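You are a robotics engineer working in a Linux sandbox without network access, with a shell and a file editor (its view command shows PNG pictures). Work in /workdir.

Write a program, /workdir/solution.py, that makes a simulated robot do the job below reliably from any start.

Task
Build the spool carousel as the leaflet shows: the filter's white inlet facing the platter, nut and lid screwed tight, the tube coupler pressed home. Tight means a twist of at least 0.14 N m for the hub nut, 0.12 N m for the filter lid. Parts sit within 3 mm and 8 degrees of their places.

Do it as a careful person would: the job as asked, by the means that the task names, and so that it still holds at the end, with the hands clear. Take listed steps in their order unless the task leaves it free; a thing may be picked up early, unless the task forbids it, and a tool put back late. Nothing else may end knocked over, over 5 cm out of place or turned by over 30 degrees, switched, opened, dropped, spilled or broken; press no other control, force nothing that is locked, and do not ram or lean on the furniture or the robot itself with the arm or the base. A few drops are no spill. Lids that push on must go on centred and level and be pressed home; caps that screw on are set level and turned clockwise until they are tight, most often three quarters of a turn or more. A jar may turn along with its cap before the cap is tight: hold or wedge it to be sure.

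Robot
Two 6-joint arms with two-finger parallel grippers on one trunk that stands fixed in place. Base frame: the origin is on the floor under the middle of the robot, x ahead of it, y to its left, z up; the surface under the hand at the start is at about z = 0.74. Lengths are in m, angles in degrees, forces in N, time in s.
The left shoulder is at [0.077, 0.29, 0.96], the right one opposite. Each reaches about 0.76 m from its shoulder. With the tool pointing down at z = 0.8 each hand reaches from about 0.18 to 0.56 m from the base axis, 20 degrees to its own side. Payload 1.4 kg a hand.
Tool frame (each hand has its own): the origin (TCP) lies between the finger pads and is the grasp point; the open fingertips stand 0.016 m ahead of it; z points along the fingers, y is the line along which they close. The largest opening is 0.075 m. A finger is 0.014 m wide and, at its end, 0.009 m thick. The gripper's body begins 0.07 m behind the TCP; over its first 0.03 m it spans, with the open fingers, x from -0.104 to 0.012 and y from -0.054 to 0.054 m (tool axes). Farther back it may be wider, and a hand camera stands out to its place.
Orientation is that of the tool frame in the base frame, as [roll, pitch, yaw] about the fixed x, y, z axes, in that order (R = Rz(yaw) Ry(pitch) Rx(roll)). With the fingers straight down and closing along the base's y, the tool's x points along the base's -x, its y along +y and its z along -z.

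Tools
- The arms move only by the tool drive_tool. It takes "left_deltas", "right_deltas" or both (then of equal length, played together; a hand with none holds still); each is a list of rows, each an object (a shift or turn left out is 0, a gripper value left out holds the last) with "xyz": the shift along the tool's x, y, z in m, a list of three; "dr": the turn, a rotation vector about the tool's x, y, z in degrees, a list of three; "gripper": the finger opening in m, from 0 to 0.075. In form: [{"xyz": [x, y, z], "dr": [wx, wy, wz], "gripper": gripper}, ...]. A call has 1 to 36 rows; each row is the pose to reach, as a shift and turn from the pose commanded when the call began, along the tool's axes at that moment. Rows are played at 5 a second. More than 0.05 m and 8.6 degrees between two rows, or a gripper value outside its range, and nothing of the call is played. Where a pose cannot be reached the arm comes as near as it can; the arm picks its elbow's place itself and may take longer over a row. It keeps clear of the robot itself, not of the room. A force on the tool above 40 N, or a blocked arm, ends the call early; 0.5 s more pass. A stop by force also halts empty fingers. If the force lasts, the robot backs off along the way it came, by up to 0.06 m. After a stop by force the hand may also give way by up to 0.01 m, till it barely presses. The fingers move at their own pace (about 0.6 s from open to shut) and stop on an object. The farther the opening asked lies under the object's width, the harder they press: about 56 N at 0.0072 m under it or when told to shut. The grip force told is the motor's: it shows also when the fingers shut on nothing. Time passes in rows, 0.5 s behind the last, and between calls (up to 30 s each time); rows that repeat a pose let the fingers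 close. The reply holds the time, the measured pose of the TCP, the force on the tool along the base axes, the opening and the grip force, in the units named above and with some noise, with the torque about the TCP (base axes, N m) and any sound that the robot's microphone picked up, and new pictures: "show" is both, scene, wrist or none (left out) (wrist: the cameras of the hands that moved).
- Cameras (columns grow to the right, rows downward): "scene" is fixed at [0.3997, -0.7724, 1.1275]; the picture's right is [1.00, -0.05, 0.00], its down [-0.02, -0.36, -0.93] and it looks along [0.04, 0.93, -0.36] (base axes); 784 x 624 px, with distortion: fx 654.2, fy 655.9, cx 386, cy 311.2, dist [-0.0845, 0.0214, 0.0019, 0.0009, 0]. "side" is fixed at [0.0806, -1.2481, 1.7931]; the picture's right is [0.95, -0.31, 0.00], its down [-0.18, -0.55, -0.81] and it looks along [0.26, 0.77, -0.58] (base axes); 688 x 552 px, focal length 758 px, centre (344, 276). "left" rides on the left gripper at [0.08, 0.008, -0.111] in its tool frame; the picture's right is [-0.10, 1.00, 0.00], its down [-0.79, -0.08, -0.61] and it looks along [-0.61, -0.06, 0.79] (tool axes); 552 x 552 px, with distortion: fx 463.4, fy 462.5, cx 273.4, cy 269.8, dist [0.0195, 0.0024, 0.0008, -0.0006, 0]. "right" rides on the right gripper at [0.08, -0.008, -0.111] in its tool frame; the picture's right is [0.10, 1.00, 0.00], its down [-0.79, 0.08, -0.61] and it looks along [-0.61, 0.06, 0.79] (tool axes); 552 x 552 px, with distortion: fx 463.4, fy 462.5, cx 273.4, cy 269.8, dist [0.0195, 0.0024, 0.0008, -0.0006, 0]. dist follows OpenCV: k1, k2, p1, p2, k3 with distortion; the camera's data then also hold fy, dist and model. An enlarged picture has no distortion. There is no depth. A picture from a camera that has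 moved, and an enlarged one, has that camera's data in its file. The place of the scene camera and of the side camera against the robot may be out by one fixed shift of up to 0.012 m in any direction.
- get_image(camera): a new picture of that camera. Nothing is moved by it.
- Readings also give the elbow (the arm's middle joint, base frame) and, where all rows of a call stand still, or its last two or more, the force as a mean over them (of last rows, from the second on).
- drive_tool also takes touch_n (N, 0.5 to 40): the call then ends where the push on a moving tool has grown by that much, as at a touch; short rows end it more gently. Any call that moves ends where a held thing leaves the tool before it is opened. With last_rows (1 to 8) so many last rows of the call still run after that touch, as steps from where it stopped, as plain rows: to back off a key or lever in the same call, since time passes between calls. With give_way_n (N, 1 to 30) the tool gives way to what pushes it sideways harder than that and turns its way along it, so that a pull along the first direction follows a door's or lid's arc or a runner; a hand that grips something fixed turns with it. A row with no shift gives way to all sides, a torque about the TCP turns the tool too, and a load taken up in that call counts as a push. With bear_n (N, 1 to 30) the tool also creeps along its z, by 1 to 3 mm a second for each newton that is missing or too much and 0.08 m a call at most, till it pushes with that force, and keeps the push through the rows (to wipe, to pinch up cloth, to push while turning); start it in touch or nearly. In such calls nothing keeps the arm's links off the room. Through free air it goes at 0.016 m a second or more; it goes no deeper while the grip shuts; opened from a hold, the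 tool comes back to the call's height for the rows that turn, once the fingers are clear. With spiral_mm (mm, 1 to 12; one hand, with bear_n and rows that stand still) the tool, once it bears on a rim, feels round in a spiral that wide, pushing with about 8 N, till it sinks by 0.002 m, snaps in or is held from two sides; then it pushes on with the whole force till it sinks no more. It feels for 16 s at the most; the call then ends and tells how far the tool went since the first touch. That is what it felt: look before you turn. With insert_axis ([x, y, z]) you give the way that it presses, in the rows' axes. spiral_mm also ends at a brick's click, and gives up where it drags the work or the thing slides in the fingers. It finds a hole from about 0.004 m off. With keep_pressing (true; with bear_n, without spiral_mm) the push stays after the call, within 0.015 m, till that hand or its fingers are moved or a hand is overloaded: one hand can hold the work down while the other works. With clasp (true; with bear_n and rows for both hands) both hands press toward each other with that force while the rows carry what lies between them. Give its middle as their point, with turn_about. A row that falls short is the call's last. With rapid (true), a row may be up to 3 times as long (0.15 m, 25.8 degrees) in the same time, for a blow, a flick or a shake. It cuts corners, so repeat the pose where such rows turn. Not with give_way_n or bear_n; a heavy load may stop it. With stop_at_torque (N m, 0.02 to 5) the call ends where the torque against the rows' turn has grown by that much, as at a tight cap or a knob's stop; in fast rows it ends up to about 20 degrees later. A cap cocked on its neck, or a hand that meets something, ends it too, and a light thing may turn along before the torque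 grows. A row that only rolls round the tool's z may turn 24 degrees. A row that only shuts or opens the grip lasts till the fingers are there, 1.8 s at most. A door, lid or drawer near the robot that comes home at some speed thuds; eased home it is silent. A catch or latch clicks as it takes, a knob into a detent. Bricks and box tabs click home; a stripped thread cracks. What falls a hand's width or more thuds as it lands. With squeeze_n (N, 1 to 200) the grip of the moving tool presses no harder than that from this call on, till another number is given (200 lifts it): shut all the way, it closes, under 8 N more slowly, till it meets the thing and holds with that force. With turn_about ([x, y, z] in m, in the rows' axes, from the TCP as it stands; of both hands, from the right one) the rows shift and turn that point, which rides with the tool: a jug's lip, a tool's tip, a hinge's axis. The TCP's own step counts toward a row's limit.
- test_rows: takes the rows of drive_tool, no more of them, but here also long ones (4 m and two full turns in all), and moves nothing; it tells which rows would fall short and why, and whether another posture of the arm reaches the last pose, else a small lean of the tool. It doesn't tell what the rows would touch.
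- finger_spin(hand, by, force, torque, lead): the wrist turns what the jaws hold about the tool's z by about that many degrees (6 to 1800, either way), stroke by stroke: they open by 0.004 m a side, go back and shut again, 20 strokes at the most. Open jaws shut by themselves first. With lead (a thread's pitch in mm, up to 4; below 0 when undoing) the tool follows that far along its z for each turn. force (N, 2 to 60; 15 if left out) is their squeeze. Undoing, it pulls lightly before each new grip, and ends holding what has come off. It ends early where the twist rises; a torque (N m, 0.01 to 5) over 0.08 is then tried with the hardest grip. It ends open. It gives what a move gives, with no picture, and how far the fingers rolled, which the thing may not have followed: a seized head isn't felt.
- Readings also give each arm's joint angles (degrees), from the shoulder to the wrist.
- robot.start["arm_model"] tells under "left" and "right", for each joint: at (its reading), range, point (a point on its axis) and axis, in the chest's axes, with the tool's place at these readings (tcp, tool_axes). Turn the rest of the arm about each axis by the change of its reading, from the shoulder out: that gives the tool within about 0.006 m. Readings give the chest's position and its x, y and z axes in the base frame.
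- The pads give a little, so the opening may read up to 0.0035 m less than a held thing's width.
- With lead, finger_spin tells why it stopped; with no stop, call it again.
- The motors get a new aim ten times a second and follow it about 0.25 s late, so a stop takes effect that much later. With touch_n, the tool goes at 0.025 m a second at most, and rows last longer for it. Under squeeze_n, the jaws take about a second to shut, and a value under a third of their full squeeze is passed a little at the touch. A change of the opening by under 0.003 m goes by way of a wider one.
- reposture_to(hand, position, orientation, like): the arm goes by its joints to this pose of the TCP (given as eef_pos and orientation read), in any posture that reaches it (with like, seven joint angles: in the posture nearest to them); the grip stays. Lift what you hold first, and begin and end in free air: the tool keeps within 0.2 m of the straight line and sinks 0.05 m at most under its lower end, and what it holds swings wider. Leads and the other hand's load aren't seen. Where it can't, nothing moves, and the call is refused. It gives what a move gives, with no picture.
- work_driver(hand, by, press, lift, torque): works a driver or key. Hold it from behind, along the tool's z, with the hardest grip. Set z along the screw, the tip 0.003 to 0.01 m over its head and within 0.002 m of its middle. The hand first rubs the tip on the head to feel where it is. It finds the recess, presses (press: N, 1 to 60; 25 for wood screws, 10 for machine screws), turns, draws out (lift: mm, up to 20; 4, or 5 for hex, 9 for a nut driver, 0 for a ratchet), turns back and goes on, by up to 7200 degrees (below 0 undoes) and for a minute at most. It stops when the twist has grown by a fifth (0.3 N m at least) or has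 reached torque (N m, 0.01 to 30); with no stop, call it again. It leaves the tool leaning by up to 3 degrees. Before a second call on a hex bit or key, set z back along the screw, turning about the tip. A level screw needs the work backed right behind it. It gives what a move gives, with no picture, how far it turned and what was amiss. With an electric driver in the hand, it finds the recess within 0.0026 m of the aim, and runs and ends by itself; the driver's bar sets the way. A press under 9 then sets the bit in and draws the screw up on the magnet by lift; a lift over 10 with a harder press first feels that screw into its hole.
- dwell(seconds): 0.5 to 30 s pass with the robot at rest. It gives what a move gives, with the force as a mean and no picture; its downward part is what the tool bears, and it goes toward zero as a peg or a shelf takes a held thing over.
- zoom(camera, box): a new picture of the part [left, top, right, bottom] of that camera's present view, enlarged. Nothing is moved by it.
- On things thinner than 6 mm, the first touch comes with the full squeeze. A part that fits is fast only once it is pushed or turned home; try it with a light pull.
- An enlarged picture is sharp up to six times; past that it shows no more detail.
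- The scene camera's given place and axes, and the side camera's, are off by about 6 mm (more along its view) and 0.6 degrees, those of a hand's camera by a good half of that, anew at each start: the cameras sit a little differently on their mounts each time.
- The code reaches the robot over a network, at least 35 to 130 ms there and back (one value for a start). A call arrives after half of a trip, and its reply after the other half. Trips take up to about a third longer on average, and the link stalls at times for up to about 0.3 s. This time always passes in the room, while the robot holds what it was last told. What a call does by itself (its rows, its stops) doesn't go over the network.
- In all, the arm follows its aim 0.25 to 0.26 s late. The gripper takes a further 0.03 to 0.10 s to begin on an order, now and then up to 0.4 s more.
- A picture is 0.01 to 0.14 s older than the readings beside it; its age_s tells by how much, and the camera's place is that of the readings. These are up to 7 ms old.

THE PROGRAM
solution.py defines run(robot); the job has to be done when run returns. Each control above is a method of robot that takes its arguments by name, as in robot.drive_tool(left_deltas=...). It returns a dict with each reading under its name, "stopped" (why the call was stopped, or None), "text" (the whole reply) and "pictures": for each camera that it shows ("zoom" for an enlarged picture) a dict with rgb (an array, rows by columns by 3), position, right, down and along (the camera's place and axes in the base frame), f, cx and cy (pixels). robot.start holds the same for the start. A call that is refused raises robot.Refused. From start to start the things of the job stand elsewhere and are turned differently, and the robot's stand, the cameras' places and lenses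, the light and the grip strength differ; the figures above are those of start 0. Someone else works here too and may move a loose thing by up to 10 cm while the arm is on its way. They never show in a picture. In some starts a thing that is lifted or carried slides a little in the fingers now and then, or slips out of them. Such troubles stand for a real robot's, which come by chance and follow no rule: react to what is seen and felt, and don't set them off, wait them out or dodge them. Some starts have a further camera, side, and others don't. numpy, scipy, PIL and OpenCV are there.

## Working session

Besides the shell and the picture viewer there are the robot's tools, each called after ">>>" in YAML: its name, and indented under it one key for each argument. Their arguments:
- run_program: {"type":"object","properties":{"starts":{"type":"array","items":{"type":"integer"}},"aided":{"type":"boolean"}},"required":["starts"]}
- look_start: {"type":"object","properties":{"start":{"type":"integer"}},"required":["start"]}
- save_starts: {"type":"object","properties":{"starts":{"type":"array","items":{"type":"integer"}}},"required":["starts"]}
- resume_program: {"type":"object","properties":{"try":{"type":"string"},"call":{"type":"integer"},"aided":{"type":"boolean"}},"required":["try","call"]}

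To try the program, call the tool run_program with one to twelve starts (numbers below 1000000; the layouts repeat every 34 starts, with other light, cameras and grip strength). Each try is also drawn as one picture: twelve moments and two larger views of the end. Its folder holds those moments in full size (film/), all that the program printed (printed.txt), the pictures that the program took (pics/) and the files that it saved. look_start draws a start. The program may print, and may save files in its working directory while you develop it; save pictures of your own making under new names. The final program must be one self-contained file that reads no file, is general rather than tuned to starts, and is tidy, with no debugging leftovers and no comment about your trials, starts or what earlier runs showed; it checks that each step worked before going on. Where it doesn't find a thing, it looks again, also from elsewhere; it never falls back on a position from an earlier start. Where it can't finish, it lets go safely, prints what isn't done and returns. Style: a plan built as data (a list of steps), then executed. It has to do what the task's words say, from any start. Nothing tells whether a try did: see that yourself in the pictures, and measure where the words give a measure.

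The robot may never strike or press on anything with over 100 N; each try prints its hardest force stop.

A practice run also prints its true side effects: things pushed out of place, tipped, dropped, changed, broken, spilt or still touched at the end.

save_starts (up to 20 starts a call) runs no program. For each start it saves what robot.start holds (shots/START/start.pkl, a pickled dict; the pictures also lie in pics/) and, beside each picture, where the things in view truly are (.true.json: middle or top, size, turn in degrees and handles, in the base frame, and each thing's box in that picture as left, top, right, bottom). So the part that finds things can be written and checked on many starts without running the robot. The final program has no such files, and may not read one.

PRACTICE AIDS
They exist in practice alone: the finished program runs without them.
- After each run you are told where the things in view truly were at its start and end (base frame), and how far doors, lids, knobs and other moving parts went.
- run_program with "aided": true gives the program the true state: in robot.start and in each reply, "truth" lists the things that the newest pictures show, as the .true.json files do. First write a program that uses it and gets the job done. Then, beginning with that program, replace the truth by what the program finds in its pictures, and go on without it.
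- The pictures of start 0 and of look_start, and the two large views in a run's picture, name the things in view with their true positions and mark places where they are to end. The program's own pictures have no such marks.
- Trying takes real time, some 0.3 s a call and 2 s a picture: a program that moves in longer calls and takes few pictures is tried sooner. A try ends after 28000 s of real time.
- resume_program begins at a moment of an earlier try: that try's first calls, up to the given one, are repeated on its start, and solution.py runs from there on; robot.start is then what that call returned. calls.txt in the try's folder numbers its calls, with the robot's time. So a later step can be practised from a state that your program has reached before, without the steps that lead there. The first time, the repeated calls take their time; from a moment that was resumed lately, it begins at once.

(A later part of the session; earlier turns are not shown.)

View /workdir/runs/032_start32/film.png

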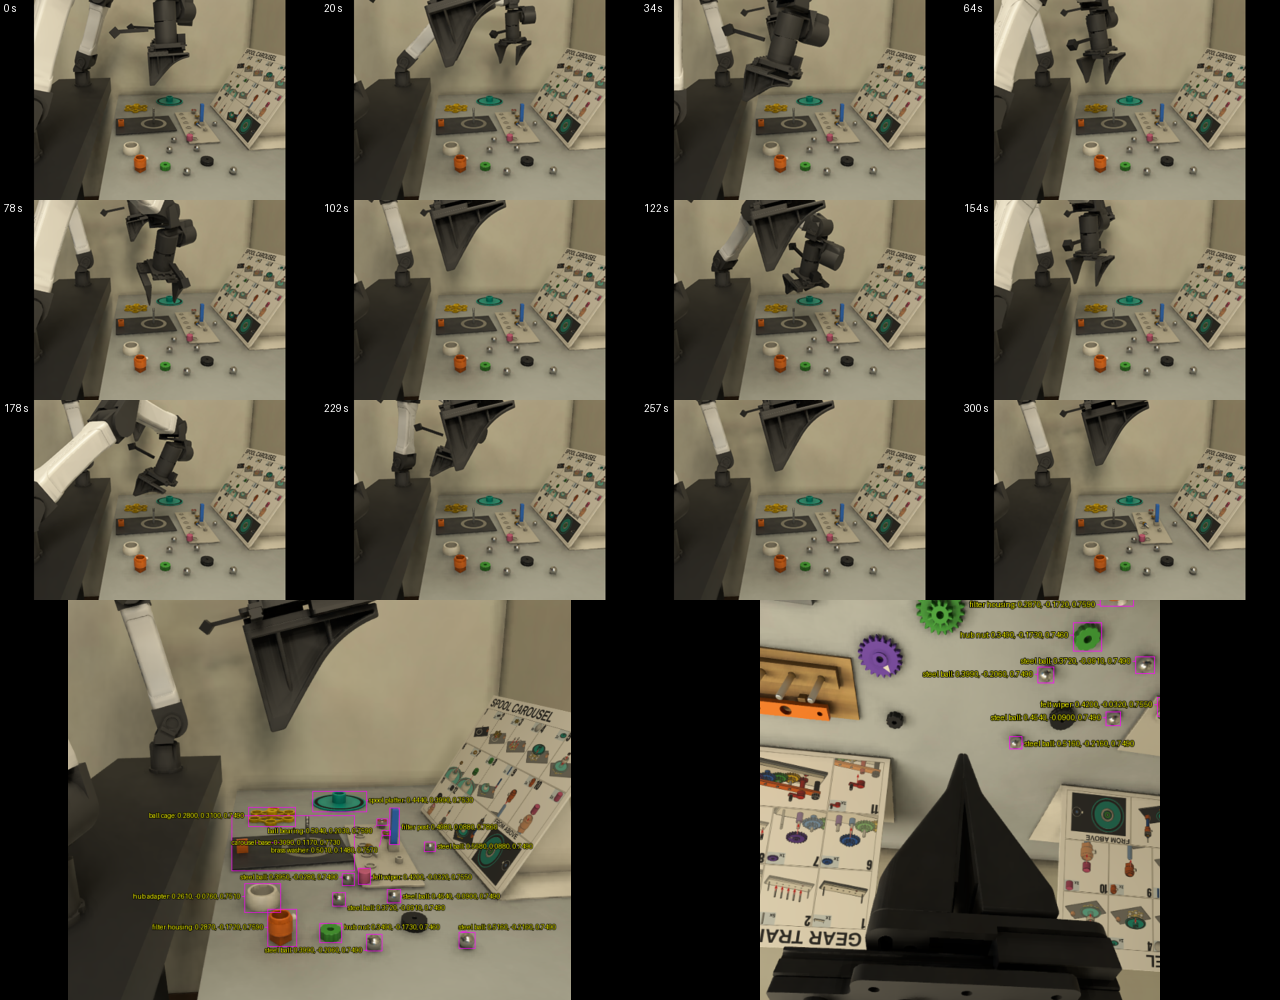

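```bash
cd /workdir; ls; ls src dev | head -150; wc src/*; cat dev/build.py
```

```text
dev
old
pics
runs
shots
solution.py
src
start0
state
tmp
dev:
__pycache__
_e.py
an1.py
an10.py
an11.py
an12.py
an13.py
an14.py
an15.py
an16.py
an17.py
an18.py
an19.py
an2.py
an20.py
an21.py
an22.py
an23.py
an24.py
an25.py
an26.py
an27.py
an28.py
an29.py
an3.py
an30.py
an31.py
an32.py
an33.py
an34.py
an35.py
an36.py
an37.py
an38.py
an39.py
an4.py
an40.py
an41.py
an42.py
an43.py
an44.py
an45.py
an46.py
an47.py
an48.py
an49.py
an5.py
an50.py
an51.py
an52.py
an53.py
an54.py
an55.py
an6.py
an7.py
an8.py
an9.py
build.py
bundle.py
c_parts_dims.py
cal1.py
cal2.py
cal3.py
cal4.py
cal5.pkl
cal5.py
cal6.py
cal7.py
cal_005.pkl
close.py
det1.py
det2.py
det3.py
det4.py
dims.py
dims2.py
dims3.py
e40.py
e41.py
e42.py
e43.py
e44.py
e45.py
e46.py
e47.py
e48.py
e49.py
e50.py
e51.py
e52.py
e53.py
ed.py
exp1.py
exp2.py
fake.py
finger.pkl
finger.py
finger2.pkl
finger2.py
harness.py
kin.py
lib.py
m.py
mm.py
ortho1.py
pics.py
prep.py
probe.pkl
rundet.sh
sum.sh
surveyopt.py
sv1.py
sv2.py
sv3.py
sv4.py
t1.py
t2.py
t3.py
t4.py
t5.py
t6.py
t7.py
tail.py
vis0.py
wrap.py

src:
a_geometry.py
b_solids.py
c_parts.py
d_vision.py
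e_arm.py
f_calibration.py
g_finding.py
h_room.py
i_bench.py
j_grasps.py
k_handling.py
l_screwing.py
m_fitting.py
n_plan.py
   194    976   7187 src/a_geometry.py
   212   1424  11318 src/b_solids.py
   129    829   6219 src/c_parts.py
   252   1770  13628 src/d_vision.py
   249   1544  12326 src/e_arm.py
    63    435   3367 src/f_calibration.py
   290   2053  15518 src/g_finding.py
   143   1078   7598 src/h_room.py
   285   1982  16069 src/i_bench.py
    96    667   4500 src/j_grasps.py
   292   1901  16031 src/k_handling.py
   101    558   4675 src/l_screwing.py
   348   1930  16400 src/m_fitting.py
    32    124   1398 src/n_plan.py
  2686  17271 136234 total
"""build.py [tail.py] : development build with a tail;  build.py final : the clean single file"""
import glob,sys,re
src=''.join(open(f).read() for f in sorted(glob.glob('/workdir/src/[a-y]_*.py')))
if sys.argv[1]=='final':
    out=''.join(l for l in src.splitlines(True) if '#DEV' not in l)
else:
    out=src+"\nimport sys,pickle,time\nsys.path.insert(0,'/workdir/dev')\nfrom harness import *\nnp.set_printoptions(precision=2,suppress=True,linewidth=190)\n"+open('/workdir/dev/tail.py').read()+open('/workdir/dev/'+sys.argv[1]).read()
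open('/workdir/solution.py','w').write(out)
```

```bash
cd /workdir; cat src/k_handling.py
```

```text
# ---------------------------------------------------------------------------------------------
# Taking parts up and setting them down
# ---------------------------------------------------------------------------------------------

class Misfit(Trouble):
    """The load cannot go to its seat the way it is held."""


@dataclass(eq=False)
class Load:
    """A part in a hand. In the tool's frame, `held` is its pose as last seen and `expected` as known otherwise;
    `felt` tells that its height there has been found by touch, and `mishaps` how many it has been through."""
    arm: Arm
    part: Thing
    hold: Hold
    held: np.ndarray
    expected: np.ndarray
    width: float
    felt: bool = False
    mishaps: int = 0

    @property
    def spheres(self):
        dots = apply(self.held, self.part.shape.dots[::4])
        return np.c_[dots, np.full(len(dots), 2 * MM)]

    @property
    def gone(self):
        return self.arm.width < max(self.width - 0.005, self.width / 2)

    def update(self):
        self.part.pose = self.arm.pose @ self.held

    def feel(self):
        """Checks that the part is still in the fingers."""
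        self.update()
        if self.gone:
            raise Trouble(f'the {self.part.kind} slipped out of the fingers')

    def height(self, T):
        """How far the part is above where it would be with the tool at T."""
        return self.arm.error(T, self.held[:3, 3])[2]

    def push(self, path, force):
        """Moves along a path, at the height at which the part is now, while pushing it down."""
        push, height = -UP * force, self.height(path[0])
        torque = np.cross(path[-1][:3, :3] @ self.held[:3, 3], push)
        self.arm.follow([raised(T, height) for T in path], hold=1, free=False, wrench=np.r_[push, torque])
        self.part.fast |= 'snap' in str(self.arm.reply.get('heard'))


class Handler(Bench):
    """Takes parts up, carries them and sets them down."""

    def __init__(self, robot, plan):
        super().__init__(robot, plan)
        self.load, self.tried = None, []

    def choose(self, part, seat, arms, near=None):
        """The (cost, arm, grasp) that best takes a part to a seat; `near` is a tool pose to keep to."""
        table, options = grasps(part, self.besides(part)), []
        for arm, end in product(arms, either_end(part)):
            poses, room = part.pose @ end @ table, self.room(arm, part)
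            costs = taking_effort(arm, part.hold, poses, room)
            rows = np.isfinite(costs).any(1)
            if part.kind == 'ball':
                costs += putting_effort(arm, part.hold, grasps(part, []), seat, room).min()
            else:
                costs[rows] += best_turned(putting_effort(arm, part.hold, table[rows], seat, room), seat.turns)
            for tried_arm, T in self.tried:
                if tried_arm is arm and np.linalg.norm(T[:3, 3] - part.middle) < 0.05:
                    costs += 3 * np.exp(-4 * unlike(poses, T) ** 2)
            change = 0 if near is None else 3 * np.minimum(unlike(poses, near), 0.5)
            best = np.unravel_index((costs + change).argmin(), costs.shape)
            options.append((costs[best], arm, end @ table[best]))
        return min(options, key=lambda option: option[0])

    def over(self, arm, part, grasp, gap):
        """The tool's pose for a grasp, raised till the fingertips are `gap` above the part and what it sits on."""
        T = part.pose @ grasp
        return above(arm, T, self.top_at(part.pose, 0.01) + gap - apply(T, FINGERTIPS)[:, 2].min())

    def top_at(self, T, radius):
        """The height of the highest thing that stands within some radius of a pose."""
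        return max((t.top for t in self.things if apart(t.pose, T) < radius and t.kind not in ('leaflet', 'tray')), default=TABLE)

    def approach(self, part, seat, arm, grasp):
        """Brings the open fingers just over a part. Gives the grasp, now chosen from close by, that takes it to a seat."""
        T = self.over(arm, part, grasp, 0.025)
        lookouts = np.array([above(arm, T, height) for height in np.arange(0, 0.1, 0.01)])
        clear = self.room(arm).clearance(lookouts, hull(WIDE_OPEN)) > 0.012
        self.go(arm, lookouts[(clear * (2 - behind_shelf(arm, lookouts, part.middle))).argmax()], WIDE_OPEN)
        self.track_around(arm.look(), part.middle)
        self.locate(arm, part, 0.01)
        grasp = self.hover(part, seat, arm)
        if behind_shelf(arm, arm.pose[None], part.middle).all():
            return grasp
        self.locate(arm, part, 0.003)
        return self.hover(part, seat, arm)

    def hover(self, part, seat, arm):
        """Chooses a grasp like the one that the hand is set for, and takes the fingers just over the part for it."""
        cost, _, grasp = self.choose(part, seat, [arm], arm.goal)
        log('  grasp', f'{cost:.2f}', tool_text(part.pose @ grasp))  #DEV
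        if cost == np.inf:
            raise Trouble(f'there is no room to take the {part.kind}')
        if arm.width > part.hold.opening + 0.003:
            arm.grip(part.hold.opening)
        T = self.over(arm, part, grasp, 0.006)
        change = difference(T, arm.goal)
        if np.linalg.norm(change[3:]) > 12 * DEG:
            self.go(arm, T, show=False)
        elif np.linalg.norm(change[:3]) > 3 * MM or np.linalg.norm(change[3:]) > 3 * DEG:
            arm.glide(T, 0.015, hold=1)
        return grasp

    def seize(self, part, seat, arm, grasp):
        """Shuts the fingers on a part, in such a way that it can go to a seat."""
        try:
            grasp = self.approach(part, seat, arm, grasp)
        finally:
            T, hold = part.pose @ grasp, part.hold
            self.tried.append((arm, T))
        for tolerance in (3, 4, 5):
            arm.descend(T, 1.2 * MM, PAD)
            log('  down', arm.error(T, PAD) / MM, 'q3 %.0f' % (arm.q[2] / DEG))  #DEV
            if np.linalg.norm(arm.error(T, PAD)[:2]) > tolerance * MM:
                continue
            before = arm.pose
            arm.grip(0, squeeze_n=hold.squeeze)
            log('  shut', f'{arm.width / MM:.1f}', arm.reading('gripper_force'), arm.error(T, PAD) / MM)  #DEV
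            gripped = max(hold.width - 4, 1) < arm.width / MM < hold.width + 1.5
            if gripped and arm.error(T, PAD)[2] < hold.slack * MM:
                held = inv(nudged(before, difference(arm.pose, before) * 0.7)) @ part.pose @ either_end(part)[int(grasp[2, 2] > 0)]
                held = pose(swing(held[:3, 2], held[:3, 2] * [1, 0, 1]) @ held[:3, :3], held[:3, 3] * [1, 0, 1])
                self.load = Load(arm, part, hold, held, held, arm.width)
                return
            arm.grip(hold.opening)
            if not gripped:
                break
        raise Trouble(f'the fingers did not get hold of the {part.kind}')

    def lift(self):
        arm = self.load.arm
        arm.follow([above(arm, arm.goal, 0.035 * t) for t in eased(3)], hold=1, free=False)
        self.load.feel()

    def sight_load(self, view):
        """Measures how the load sits in the fingers; it may have slid or tipped in them."""
        load = self.load
        load.update()
        part, shape, across = load.part, load.part.shape, unit(view.tool[:3, 1] * [1, 1, 0])
        others, expected = in_the_way(view, shape, part.pose, self.besides(part)), view.tool @ load.expected
        axes, pad = np.kron(np.eye(2), np.c_[np.cross(across, UP), across, UP]), apply(view.tool, PAD)
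        freedom = lever(expected[:3, 3] - pad) @ axes * np.repeat([MM, DEG], 3)
        firm, loose = (freedom * np.square(spread) @ freedom.T for spread in ([0.8, 0.4, 0.6, 0.6, 1.5, 3], [2.5, 0.4, 4, 1, 6, 4]))
        tried = [slide(view, shape, part.pose @ spin(turn), 0.003, others) for turn in shape.turns if abs(turn) < 7 * DEG]
        fit = fit_edges([view], shape, max(tried, key=lambda pair: pair[1])[0], firm, 1.2 * MM, others, expected)
        moved = np.linalg.norm(fit.pose[:3, 3] - expected[:3, 3]) > 2.5 * MM
        log('  held', f'{fit.share:.2f} {fit.seen:.0f}', step_text(fit.pose, expected, axes))  #DEV
        if moved or fit.share < 0.8:
            if part.kind == 'post':
                shifts = [axes[:3, :3] @ [ahead * MM, 0, -sink * MM] for ahead, sink in product(range(-6, 7, 3), range(-6, 13, 2))]
                slid = fit_rod(view, shape, expected, shifts, loose, others, 0.04 if load.felt else 0.008)
            else:
                guesses = [nudged(pose(p=pad), axes @ [ahead * MM, 0, -sink * MM, 0, tilt * DEG, 0]) @ shifted(expected, -pad)
                           for ahead, sink, tilt in product((-5, 0, 5), (-4, 0, 4, 8, 12), (-10, 0, 10))]
                slid = best_fit(view, shape, [slide(view, shape, T, 0.003, others) for T in guesses], loose, others, expected)
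            log('  slid', f'{slid.share:.2f} {slid.seen:.0f}', step_text(slid.pose, expected, axes))  #DEV
            if slid.share > max(0.45, fit.share + (-0.02 if moved else 0.08)):
                fit, load.expected = slid, inv(view.tool) @ slid.pose
        if part.kind == 'housing' and (turned := best_turn(view, fit, firm, others, 39)) is not fit:
            log('  slid', f'{turned.share:.2f} {turned.seen:.0f}', step_text(turned.pose, expected, axes), 'TURNED')  #DEV
            fit, load.expected = turned, inv(view.tool) @ turned.pose
        show(view, f'held {part.kind} {fit.share:.2f}', [(shape, fit.pose, others)])  #DEV
        if fit.share < 0.3:
            raise Misfit(f'the {part.kind} does not sit in the fingers as it should')
        load.held, part.pose = inv(view.tool) @ fit.pose, fit.pose

    def carry(self, seat):
        """Carries the load over a seat. Gives the turn about the seat's axis with which it is to go in."""
        load = self.load
        arm, part, turns = load.arm, load.part, np.array([spin(yaw * DEG) for yaw in YAWS])
        room = self.room(arm, part)
        if part.kind == 'ball':
            table, middle = grasps(Thing('ball', seat.pose), []), part.shape.middle
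            R = table[:, 0][putting_effort(arm, load.hold, table, seat, room).min(1).argmin()][:3, :3].T
            load.held = load.expected = pose(R, apply(load.held, middle) - R @ middle)
        costs = putting_effort(arm, load.hold, turns @ inv(load.held), replace(seat, drop=seat.drop + 1.5 * MM), room)
        costs[YAWS % seat.turns > 0] = np.inf
        if costs.min() == np.inf:
            raise Misfit(f'there is no room to put the {part.kind} down')
        turn = turns[costs.argmin()]
        nearby = [t.top for t in self.built if apart(t.pose, seat.pose) < 0.06]
        height = max([seat.entry + HOVER] + [top + 0.008 - seat.pose[2, 3] for top in nearby])
        T = above(arm, seat.pose @ turn @ inv(load.held), height)
        log('  put', f'{costs.min():.2f}', tool_text(T))  #DEV
        self.go(arm, T, load=load)
        load.feel()
        return turn

    def release(self):
        """Lets go of the load, opening as far as there is room and not so far as to jam, and lifts the hand clear of it."""
        load, self.load = self.load, None
        arm, part = load.arm, load.part
        load.update()
        room, openings = self.room(arm, part), np.minimum((load.hold.width + np.array([20, 14, 8])) * MM, WIDE_OPEN)
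        gaps = np.array([room.clearance(arm.pose, hull(opening))[0] for opening in openings])
        opening = openings[(gaps > min(4 * MM, gaps[-1] - 0.5 * MM)).argmax()]
        arm.grip(opening)
        if arm.width < opening - 1.5 * MM:
            log('  JAMMED', opening, arm.width)  #DEV
            arm.grip((arm.width + load.width) / 2)
        self.withdraw(arm, self.top_at(part.pose, 0.01))

    def withdraw(self, arm, height):
        """Lifts a hand straight up till its fingertips are above some height."""
        T = arm.pose
        rise = max(height + 0.012 - apply(T, [0, 0, 0.016])[2], 0.005)
        arm.follow([above(arm, T, rise * t) for t in eased(rise / 0.012)], hold=2, show=True)

    def free_seats(self, part):
        """Some free places on the table, among the other parts, where a part may be set down."""
        points = level_grid(0.02, bounds=((0.24, 0.58), (-0.36, 0.42))).reshape(-1, 3)
        points = points[(points[:, :2] @ self.area.equations[:, :2].T + self.area.equations[:, 2]).max(1) < 0.02]
        boxes = [box for t in self.besides(part) if t.kind != 'leaflet' for box in footprints(t.shape, t.pose)]
        gaps = Room(boxes + self.clutter, self.all('leaflet')[0].pose, self.wall).distance(points) - part.shape.radius
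        merit = np.minimum(gaps, 0.03 + 1.4 * part.shape.middle[2]) - 0.1 * np.linalg.norm(points[:, :2] - [0.38, 0], axis=1)
        seats = []
        for i in np.argsort(-merit):
            if gaps[i] > 0.012 and len(seats) < 6 and all(np.linalg.norm(points[i] - s.pose[:3, 3]) > 0.07 for s in seats):
                seats.append(Seat(pose(p=points[i])))
        return seats

    def set_down(self, seat):
        """Sets the load down on the table."""
        load = self.load
        arm, part = load.arm, load.part
        turn = self.carry(seat)
        with suppress(Misfit):
            self.sight_load(arm.zoom(part.middle, part.shape.size + 0.01))
        T = seat.pose @ turn @ inv(load.held)
        arm.glide(raised(T, 0.005), 0.01, hold=1)
        arm.glide(raised(T, -0.002), 0.003, hold=1, free=False)
        self.release()
        part.pose = shifted(seat.pose @ turn, (part.pose[:3, 3] - seat.pose[:3, 3]) * [1, 1, 0])

    def put_aside(self):
        """Sets the load down on any free place that the hand gets to."""
        for seat in self.free_seats(self.load.part):
            with suppress(Misfit):
                return self.set_down(seat)
        raise Trouble(f'there is no free place for the {self.load.part.kind}')

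    def ways(self, part, seat):
        """The (cost, arm, grasp, part, place) of each way to begin: directly, or by setting the part or a tall neighbour elsewhere."""
        tall = [t for t in self.besides(part, *self.built) if t.kind == 'post' and min(apart(t.pose, T) for T in (part.pose, seat.pose)) < 0.16]
        options = [(*self.choose(part, seat, self.arms), part, seat)]
        for mover in [part] + tall:
            was, places = mover.pose, self.free_seats(mover)
            if mover is part and (seat.turns == 360 or not part.upright):
                rest = shifted(was, -np.r_[part.middle[:2], floor_under(part.middle, self.things)])
                turned = [Seat(place.pose @ spin(turn * DEG) @ rest, 360) for place in places for turn in range(0, 360, 45)]
                places = turned if part.upright else places + turned
            for place in places:
                cost, arm, grasp = self.choose(mover, place, self.arms)
                if cost < options[0][0]:
                    mover.pose = place.pose
                    cost = 0.4 * cost + self.choose(part, seat, self.arms)[0] + {'washer': 10, 'post': 3}.get(mover.kind, 2)
                    mover.pose = was
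                    options.append((cost, arm, grasp, mover, place))
        return options

    def fetch(self, kind, seat):
        """Picks up a part for a seat; where that is awkward or out of reach, after a detour."""
        for _ in range(4):
            best = min(((*self.choose(part, seat, self.arms), part, seat) for part in self.loose(kind)), key=lambda option: option[0])
            if best[0] > AWKWARD:
                self.scrutinize(best[3])
                best = min(self.ways(best[3], seat), key=lambda option: option[0])
            cost, arm, grasp, part, place = best
            log(part.kind, arm.name, f'{cost:.2f}', tool_text(part.pose @ grasp), f'VIA {place.pose[:2, 3]}' * (place is not seat))  #DEV
            if cost == np.inf:
                raise Trouble(f'the {kind} is out of reach')
            self.seize(part, place, arm, grasp)
            self.lift()
            if place is seat:
                return
            self.set_down(place)
        raise Trouble(f'the {kind} could not be brought within reach')
```

```bash
cd /workdir; cat src/m_fitting.py src/n_plan.py; cat dev/an55.py; cat dev/t6.py; cat dev/sum.sh
```

```text
# ---------------------------------------------------------------------------------------------
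# Fitting parts
# ---------------------------------------------------------------------------------------------

GIVE = 0.25 * MM
ATTEMPTS = 12


@dataclass(frozen=True, eq=False)
class Step:
    """One part of the leaflet: it goes to `seat` in the frame of the part `onto`.

    entry and drop: how far above the seat, in mm, it begins to engage and the fingers let go of it;
    turns: it may be turned by multiples of so many degrees; press: how hard, at the most, it is pressed home, in N;
    snaps or thread: what makes it fast.
    """
    kind: str
    onto: str
    seat: np.ndarray
    entry: float
    drop: float = 0.0
    turns: int = 10
    press: float = 0.0
    snaps: bool = False
    thread: Thread = None


class Fitter(Handler):
    """Puts parts in their places on the base."""

    def __init__(self, robot, plan):
        super().__init__(robot, plan)
        self.plan, self.mishaps = plan, (Trouble, robot.Refused, ValueError)

    @property
    def left(self):
        """The steps that are still to be done."""
        return self.plan[len(self.built[1:]):]

    def seat(self, step):
        """The seat of a step's part, as things stand now."""
        return Seat(self.onto(step).pose @ step.seat, step.turns, step.entry * MM, step.drop * MM, 90 * bool(step.thread))

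    def onto(self, step):
        return next(t for t in self.built if t.kind == step.onto)

    # Lining up

    def sight_base(self, view, *enlarged):
        """Brings the base's pose up to date from pictures taken in one place; if it has been moved, it is looked for."""
        base = self.base
        others = in_the_way(view, base.shape, base.pose, self.besides(base))
        level = on_table(base.pose)
        spread = [3 * MM, 3 * MM, 0.8 * MM, 0.2 * DEG, 0.2 * DEG, 2 * DEG]
        fit = fit_edges([view], base.shape, level, spread, 2 * MM, others)
        if fit.share < 0.7:
            fits = [fit_edges([view], base.shape, slide(view, base.shape, level, 0.012, others)[0], spread, 3 * MM, others), fit]
            fit = max(fits, key=lambda fit: fit.share)
        show(view, f'base {fit.share:.2f}', [(base.shape, fit.pose, others)])  #DEV
        log('  base', f'{fit.share:.2f} {fit.seen:.0f}', step_text(fit.pose, base.pose), f'z {(fit.pose[2, 3] - TABLE) / MM:.1f}')  #DEV
        if fit.seen < 25:
            return
        if fit.share < 0.45:
            self.seek_base(self.working)
            raise Trouble('the base was not where it had been')
        if enlarged:
            wide = fit  #DEV
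            fit = fit_edges([view, *enlarged], base.shape, fit.pose, spread, 0.6 * MM, others, level)
            log('  close', f'{fit.share:.2f} {fit.seen:.0f}', step_text(fit.pose, wide.pose))  #DEV
        self.shift(base, fit.pose)

    def seek_base(self, arm):
        """Looks for the base, first from where the hand is and then from higher up."""
        base, load = self.base, self.load
        on_top = [(part.shape, inv(base.pose) @ part.pose) for part in self.built[1:]]
        for view in self.looks(arm, base.middle, 6, (0.3, 0.38), load):
            carried = [(load.part.shape, arm.pose @ load.held)] if load else []
            fit = find_pushed_base(view, on_table(base.pose), lambda B: carried + [(shape, B @ local) for shape, local in on_top])
            log('  base found', f'{fit.share:.2f} {fit.seen:.0f}', step_text(fit.pose, base.pose))  #DEV
            if fit.share > 0.62 and fit.seen > 60:
                self.shift(base, on_table(fit.pose))
                return

    def sight_built(self, part, view=None):
        """Brings up to date the pose of a part on the base, which may have turned, from an enlarged picture."""
        fit = self.measure(self.working, part, spread=[1 * MM, 1 * MM, 0.2 * MM, 0.3 * DEG, 0.3 * DEG, 5 * DEG], reach=0.002, view=view)
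        if fit:
            self.shift(part, fit.pose)

    def line_up(self, step, turn):
        """Measures the load and its seat afresh. Gives the tool's pose that puts it in the seat."""
        load, onto = self.load, self.onto(step)
        arm, part = load.arm, load.part
        load.feel()
        wide, entry = arm.look(), raised(self.seat(step).pose, step.entry * MM)[:3, 3]
        view = arm.zoom((part.middle + entry) / 2, part.shape.size + np.linalg.norm(part.middle - entry) / 2 + 0.006)
        self.sight_load(view)
        self.sight_base(wide, view)
        if onto is not self.base:
            self.sight_built(onto, None if onto.shape.size > 0.05 else view)
        seat = self.seat(step).pose @ turn
        if step.turns == 10:
            seat = seat @ spin(heading(inv(seat) @ part.pose))
        return seat @ inv(load.held)

    # Putting in

    def insert(self, step):
        """Puts the load in its seat. A miss tells how high it sits in the fingers, which pictures tell less well."""
        load, entry = self.load, step.entry * MM
        arm = load.arm
        if step.drop and step.kind != 'ball':
            tips = apply(inv(load.held), FINGERTIPS)[:, 2].min() / MM
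            step = replace(step, drop=step.drop + max(load.hold.tips - tips, 0))
        turn = self.carry(self.seat(step))
        for _ in range(5):
            T = self.line_up(step, turn)
            arm.descend(raised(T, entry + 5 * MM), 1.2 * MM, load.held[:3, 3])
            log('  settled', arm.error(T, load.held[:3, 3]) / MM)  #DEV
            T = self.line_up(step, turn)
            log('  before', arm.error(T, load.held[:3, 3]) / MM, 'q3 %.0f' % (arm.q[2] / DEG))  #DEV
            load.part.wound = 0
            self.lower(step, T)
            if self.fasten(step, T):
                return
            log('  MISS')  #DEV
            excess, sight = entry - 0.5 * MM - load.height(T), unit(arm.camera[:3, 3] - load.held[:3, 3])
            if abs(excess) < max(5 * MM, load.part.shape.height / 7):
                load.expected = load.held = shifted(load.held, 0.7 * excess * sight / max(arm.pose[2, :3] @ sight, 0.5))
                load.felt = True
            self.back_out(step, T)
        raise Misfit(f'the {step.kind} does not go in')

    def back_out(self, step, T):
        arm = self.load.arm
        arm.goal = arm.pose
        arm.glide(above(arm, arm.pose, step.entry * MM + 0.014 - self.load.height(T)), 0.008, hold=2, free=False, show=True)

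    def sink(self, T, height, pace):
        """Lowers the load to some height above its seat. Tells whether it got there."""
        load = self.load
        load.arm.glide(raised(T, height), pace, hold=2, free=False)
        log(f'  sunk to {height / MM:.0f}:', load.arm.error(T, load.held[:3, 3]) / MM, load.arm.reading('wrist_force'), sound(load.arm))  #DEV
        return load.height(T) < height + 2.5 * MM

    def lower(self, step, T):
        """Lowers the load slowly through the mouth of its seat and, if it goes in, the rest of the way."""
        first = step.entry - 8 if step.thread else step.entry / 2 if step.snaps else max(step.entry - 6, step.drop)
        if self.sink(T, first * MM, 0.003) and first > step.drop and not (step.thread or step.snaps):
            self.sink(T, step.drop * MM, 0.008)

    def fasten(self, step, T):
        """Brings a load that is in the mouth of its seat home. Tells whether it is far enough in to be let go."""
        load = self.load
        if step.thread:
            return self.screw(step.thread, T)
        if step.press:
            return self.press_home(step, T)
        if step.drop + 2.5 < load.height(T) / MM < step.entry - 4:
            self.press(T, 7)
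            self.sink(T, step.drop * MM, 0.004)
        return load.height(T) < max(step.entry - 7, step.drop + (4.5 if step.kind == 'ball' else 2.5)) * MM

    def press_home(self, step, T):
        """Presses the load into its seat. While it sticks in the mouth of a deep one, it is rocked to and fro."""
        load = self.load
        for tilt in (0,) if step.snaps else (0, 3, -3, 6, -6):
            if load.height(T) < max(step.entry - 1.5, 8) * MM:
                self.press(T @ load.held @ pose(rot(load.held[1, :3] * tilt * DEG)) @ inv(load.held), step.press)
                if load.part.fast or load.height(T) < step.entry / 3 * MM:
                    return True
        return False

    def press(self, T, force):
        """Presses the load down harder and harder, up to some force, till it is down or has snapped in. Then eases off."""
        load = self.load
        for push in range(3, int(force) + 1, 4):
            snapped = load.part.fast
            if load.height(T) < -5 * MM - push * GIVE:
                raise Misfit(f'nothing bears the {load.part.kind}')
            load.push([T], push)
            log('  press', push, load.arm.error(T, load.held[:3, 3]) / MM, load.arm.reading('wrist_force'), sound(load.arm))  #DEV
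            if snapped or push > 7 and not load.part.fast and load.height(T) < -3 * MM:
                break
        load.push([T], 0)
        log('  eased', load.arm.error(T, load.held[:3, 3]) / MM)  #DEV

    def screw(self, thread, T):
        """Screws the load tight. If it jams early or never gets tight, it is screwed off again."""
        load = self.load
        for force in (6, 3):
            load.push([T], force)
            log('  bear', force, load.arm.error(T, load.held[:3, 3]) / MM)  #DEV
        if load.height(T) > (thread.length + 3.5) * MM:
            return False
        try:
            winder = Winder(load, thread, T, self.room(load.arm, load.part))
            if winder.tighten() and load.part.wound > 0.6 * thread.angle:
                load.part.fast = True
                winder.relax()
            else:
                winder.undo()
        except self.mishaps:
            self.release()
            raise
        return load.part.fast

    # Checking

    def examine(self, step, part):
        """Looks for a part in its seat, if need be from several sides. Takes its pose and tells whether it is there."""
        arm = self.working if apart(self.working.pose, part.pose) < 0.08 else self.nearest_first(part.middle)[0]
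        rises = [0] if part.kind == 'ball' else [0, 3, 7, 12]
        spread = [0.6 * MM, 0.6 * MM, (max(rises) + 0.1) * MM, 2 * DEG, 2 * DEG, 10 * DEG]
        part.pose = self.seated(step, part.pose)
        for view in self.looks(arm, part.middle, 3, (0.18, 0.22)):
            self.built.append(part)
            try:
                self.sight_base(view)
                if part.kind == 'ball':
                    self.sight_built(self.onto(step))
            finally:
                self.built.remove(part)
            view = arm.zoom(part.middle + UP * 0.004, part.shape.size + 0.014)
            fit = self.measure(arm, part, [raised(part.pose, rise * MM) for rise in rises], spread, 0.002, view, 0.4)
            if fit:
                part.pose = raised(self.seated(step, fit.pose), fit.pose[2, 3] - part.pose[2, 3])
                return True
        return False

    def seated(self, step, T):
        """The pose of a step's part in its seat, turned as it is at T."""
        seat = self.seat(step).pose
        return seat @ spin(heading(inv(seat) @ T))

    def in_seat(self, step, part):
        """Tells whether a part is thought to be in its seat, the right way round, if not all the way down."""
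        seat = self.seat(step).pose
        turn = wrap(heading(inv(seat) @ part.pose), step.turns * DEG)
        return part.wound > 0 or part.upright and apart(part.pose, seat) < 4 * MM and abs(turn) < 20 * DEG

    def inspect(self, step, part):
        """Checks that a part that has been let go is in its seat. Tells whether it is all the way down."""
        if not self.examine(step, part) and not part.fast:
            self.lose(part)
            raise Trouble(f'the {part.kind} did not stay in its place')
        return part.fast or part.pose[2, 3] - self.seat(step).pose[2, 3] < (3.5 + step.drop / 2) * MM

    def refasten(self, step, part):
        """Takes hold of a part that is in its seat but not home, and brings it there."""
        self.seize(part, self.seat(step), *self.choose(part, self.seat(step), self.arms)[1:])
        T = self.seated(step, part.pose) @ inv(self.load.held)
        if not self.fasten(step, T):
            self.back_out(step, T)
            self.insert(step)

    # Carrying out a step

    def attempt(self, step):
        """Goes on with a step from wherever its part is: on the table, in the hand or already in its seat."""
        if self.load is None and step.kind in self.missing():
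            self.seek(step)
        part = next((t for t in self.loose(step.kind) if self.in_seat(step, t)), None)
        if self.load is None and part is None:
            self.fetch(step.kind, self.seat(step))
        if self.load and not self.load.part.fast:
            self.insert(step)
        elif self.load is None and not part.fast and (not self.inspect(step, part) or step.press or step.thread):
            self.refasten(step, part)
        if self.load:
            part = self.load.part
            self.load.feel()
            self.release()
        if not self.inspect(step, part) or not self.in_seat(step, part):
            raise Trouble(f'the {part.kind} does not sit right')
        if step.snaps and not part.fast and len(self.tried) < 3:
            raise Trouble(f'the {part.kind} has not snapped in')
        part.pose = self.seated(step, part.pose)
        self.built.append(part)
        self.tried = []

    def seek(self, step):
        """Looks for a part that is missing: on the table, unless another of its kind is at hand, and then in its seat."""
        if not self.loose(step.kind):
            self.recover(step.kind, self.base.middle)
        part = Thing(step.kind, self.seat(step).pose)
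        if step.kind in self.missing() and self.examine(step, part):
            self.things.append(part)
        if not self.loose(step.kind):
            raise Trouble(f'the {step.kind} is not to be seen')

    def recheck(self):
        """Looks whether the part that was fitted last still sits right; if not, its step is left to be done again."""
        if self.built[1:] and not self.built[-1].fast:
            part = self.built.pop()
            if self.inspect(self.left[0], part):
                self.built.append(part)

    def regain(self, step, mishap):
        """Sets things right after a mishap, so that a step can be attempted again."""
        arm, load = self.working, self.load
        if arm is None:
            return
        arm.take(arm.robot.dwell(seconds=1.0))
        if load is None:
            self.withdraw(arm, self.top_at(arm.pose, 0.04))
        elif load.gone:
            self.release()
            in_seat = load.part.kind == step.kind and apart(load.part.pose, self.seat(step).pose) < 0.03
            if not (in_seat and self.examine(step, load.part)):
                self.lose(load.part)
        elif not load.part.fast:
            load.mishaps += 1
            if load.mishaps > 2 or isinstance(mishap, Misfit) or load.part.kind != step.kind:
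                self.put_aside()
                self.recheck()

    def build(self):
        """Carries out the plan, step by step. After a mishap a step is attempted again, up to ATTEMPTS times."""
        mishap, failures = None, Counter()
        while self.left:
            step = self.left[0]
            try:
                if mishap:
                    self.regain(step, mishap)
                log('STEP', self.left[0].kind, 't', max(arm.reply['t'] for arm in self.arms))  #DEV
                self.attempt(self.left[0])
                mishap = None
            except self.mishaps as error:
                log('TROUBLE', error if isinstance(error, Trouble) else traceback.format_exc())  #DEV
                mishap = error
                failures[step] += 1
                if failures[step] == ATTEMPTS:
                    raise

    def finish(self):
        """Sets down whatever is still held, and takes the hand away."""
        with suppress(*self.mishaps):
            if self.load and not self.load.gone and not self.load.part.fast:
                self.put_aside()
        with suppress(*self.mishaps):
            if self.load:
                self.release()
        with suppress(*self.mishaps):
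            if self.working:
                self.park(self.working)


# ---------------------------------------------------------------------------------------------
# The plan
# ---------------------------------------------------------------------------------------------

PLAN = [
    Step('cage', 'base', at(z=6), entry=61),
    *[Step('ball', 'cage', at(turn=pocket) @ at(42), entry=4, drop=4) for pocket in range(0, 360, 60)],
    Step('platter', 'base', at(z=25), entry=42),
    Step('adapter', 'platter', at(z=4), entry=22),
    Step('bearing', 'base', at(z=44), entry=23, drop=5.7),
    Step('washer', 'base', at(z=51), entry=16, drop=6.5),
    Step('nut', 'base', at(z=53), entry=14, thread=Thread(length=8, pitch=1.25, twist=0.14)),
    Step('post', 'base', at(120, 0, 6), entry=20, turns=90, press=11),
    Step('housing', 'base', at(120, 0, 72), entry=14, turns=360, press=11),
    Step('felt', 'housing', at(z=18), entry=20, drop=12),
    Step('lid', 'housing', at(z=32), entry=6, thread=Thread(length=3, pitch=1.5, twist=0.12, play=6)),
    Step('coupler', 'lid', at(z=6.7), entry=6, press=27, snaps=True),
]


def run(robot):
    fitter = Fitter(robot, PLAN)
    try:
        fitter.prepare()
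        fitter.build()
    except fitter.mishaps as mishap:
        print(f'Stopped: {mishap}.')
    finally:
        fitter.finish()
    print('Not fitted: ' + ', '.join(step.kind for step in fitter.left) + '.' if fitter.left else 'The carousel is built.')
from lib import *
n=-1
for nm,kw,r in read('032_start32',False):
    if not isinstance(r,dict): continue
    n+=1
    if 72<=n<=96: print(n,nm,round(r['t'],1),np.array(r['right_eef_pos'])*1000,r['right_wrist_force'],r['right_grip_width'],r.get('heard'),r.get('stopped'))
SIDE=True
_run=run
def run(robot):
    r=_R[0]=Rec(robot);r.scene=robot.start['pictures']['scene'];t0=time.time()
    try: _run(r)
    except Exception: log('CRASH',traceback.format_exc());print('CRASH',traceback.format_exc()[-300:])
    log('END real %.0f'%(time.time()-t0))
#!/bin/bash
# sum.sh RUN : troubles, misses and detours of each try
for d in runs/$1_start*; do echo "== $d $(tail -1 $d/log.txt | cut -c1-40)"; awk '/STEP/{s=$3} /TROUBLE|MISS|VIA|CRASH|base found|Error| slid /{if($0!~/ slid /||0)print "  "s": "substr($0,1,130)}' $d/log.txt | head -${2:-14}; done
```

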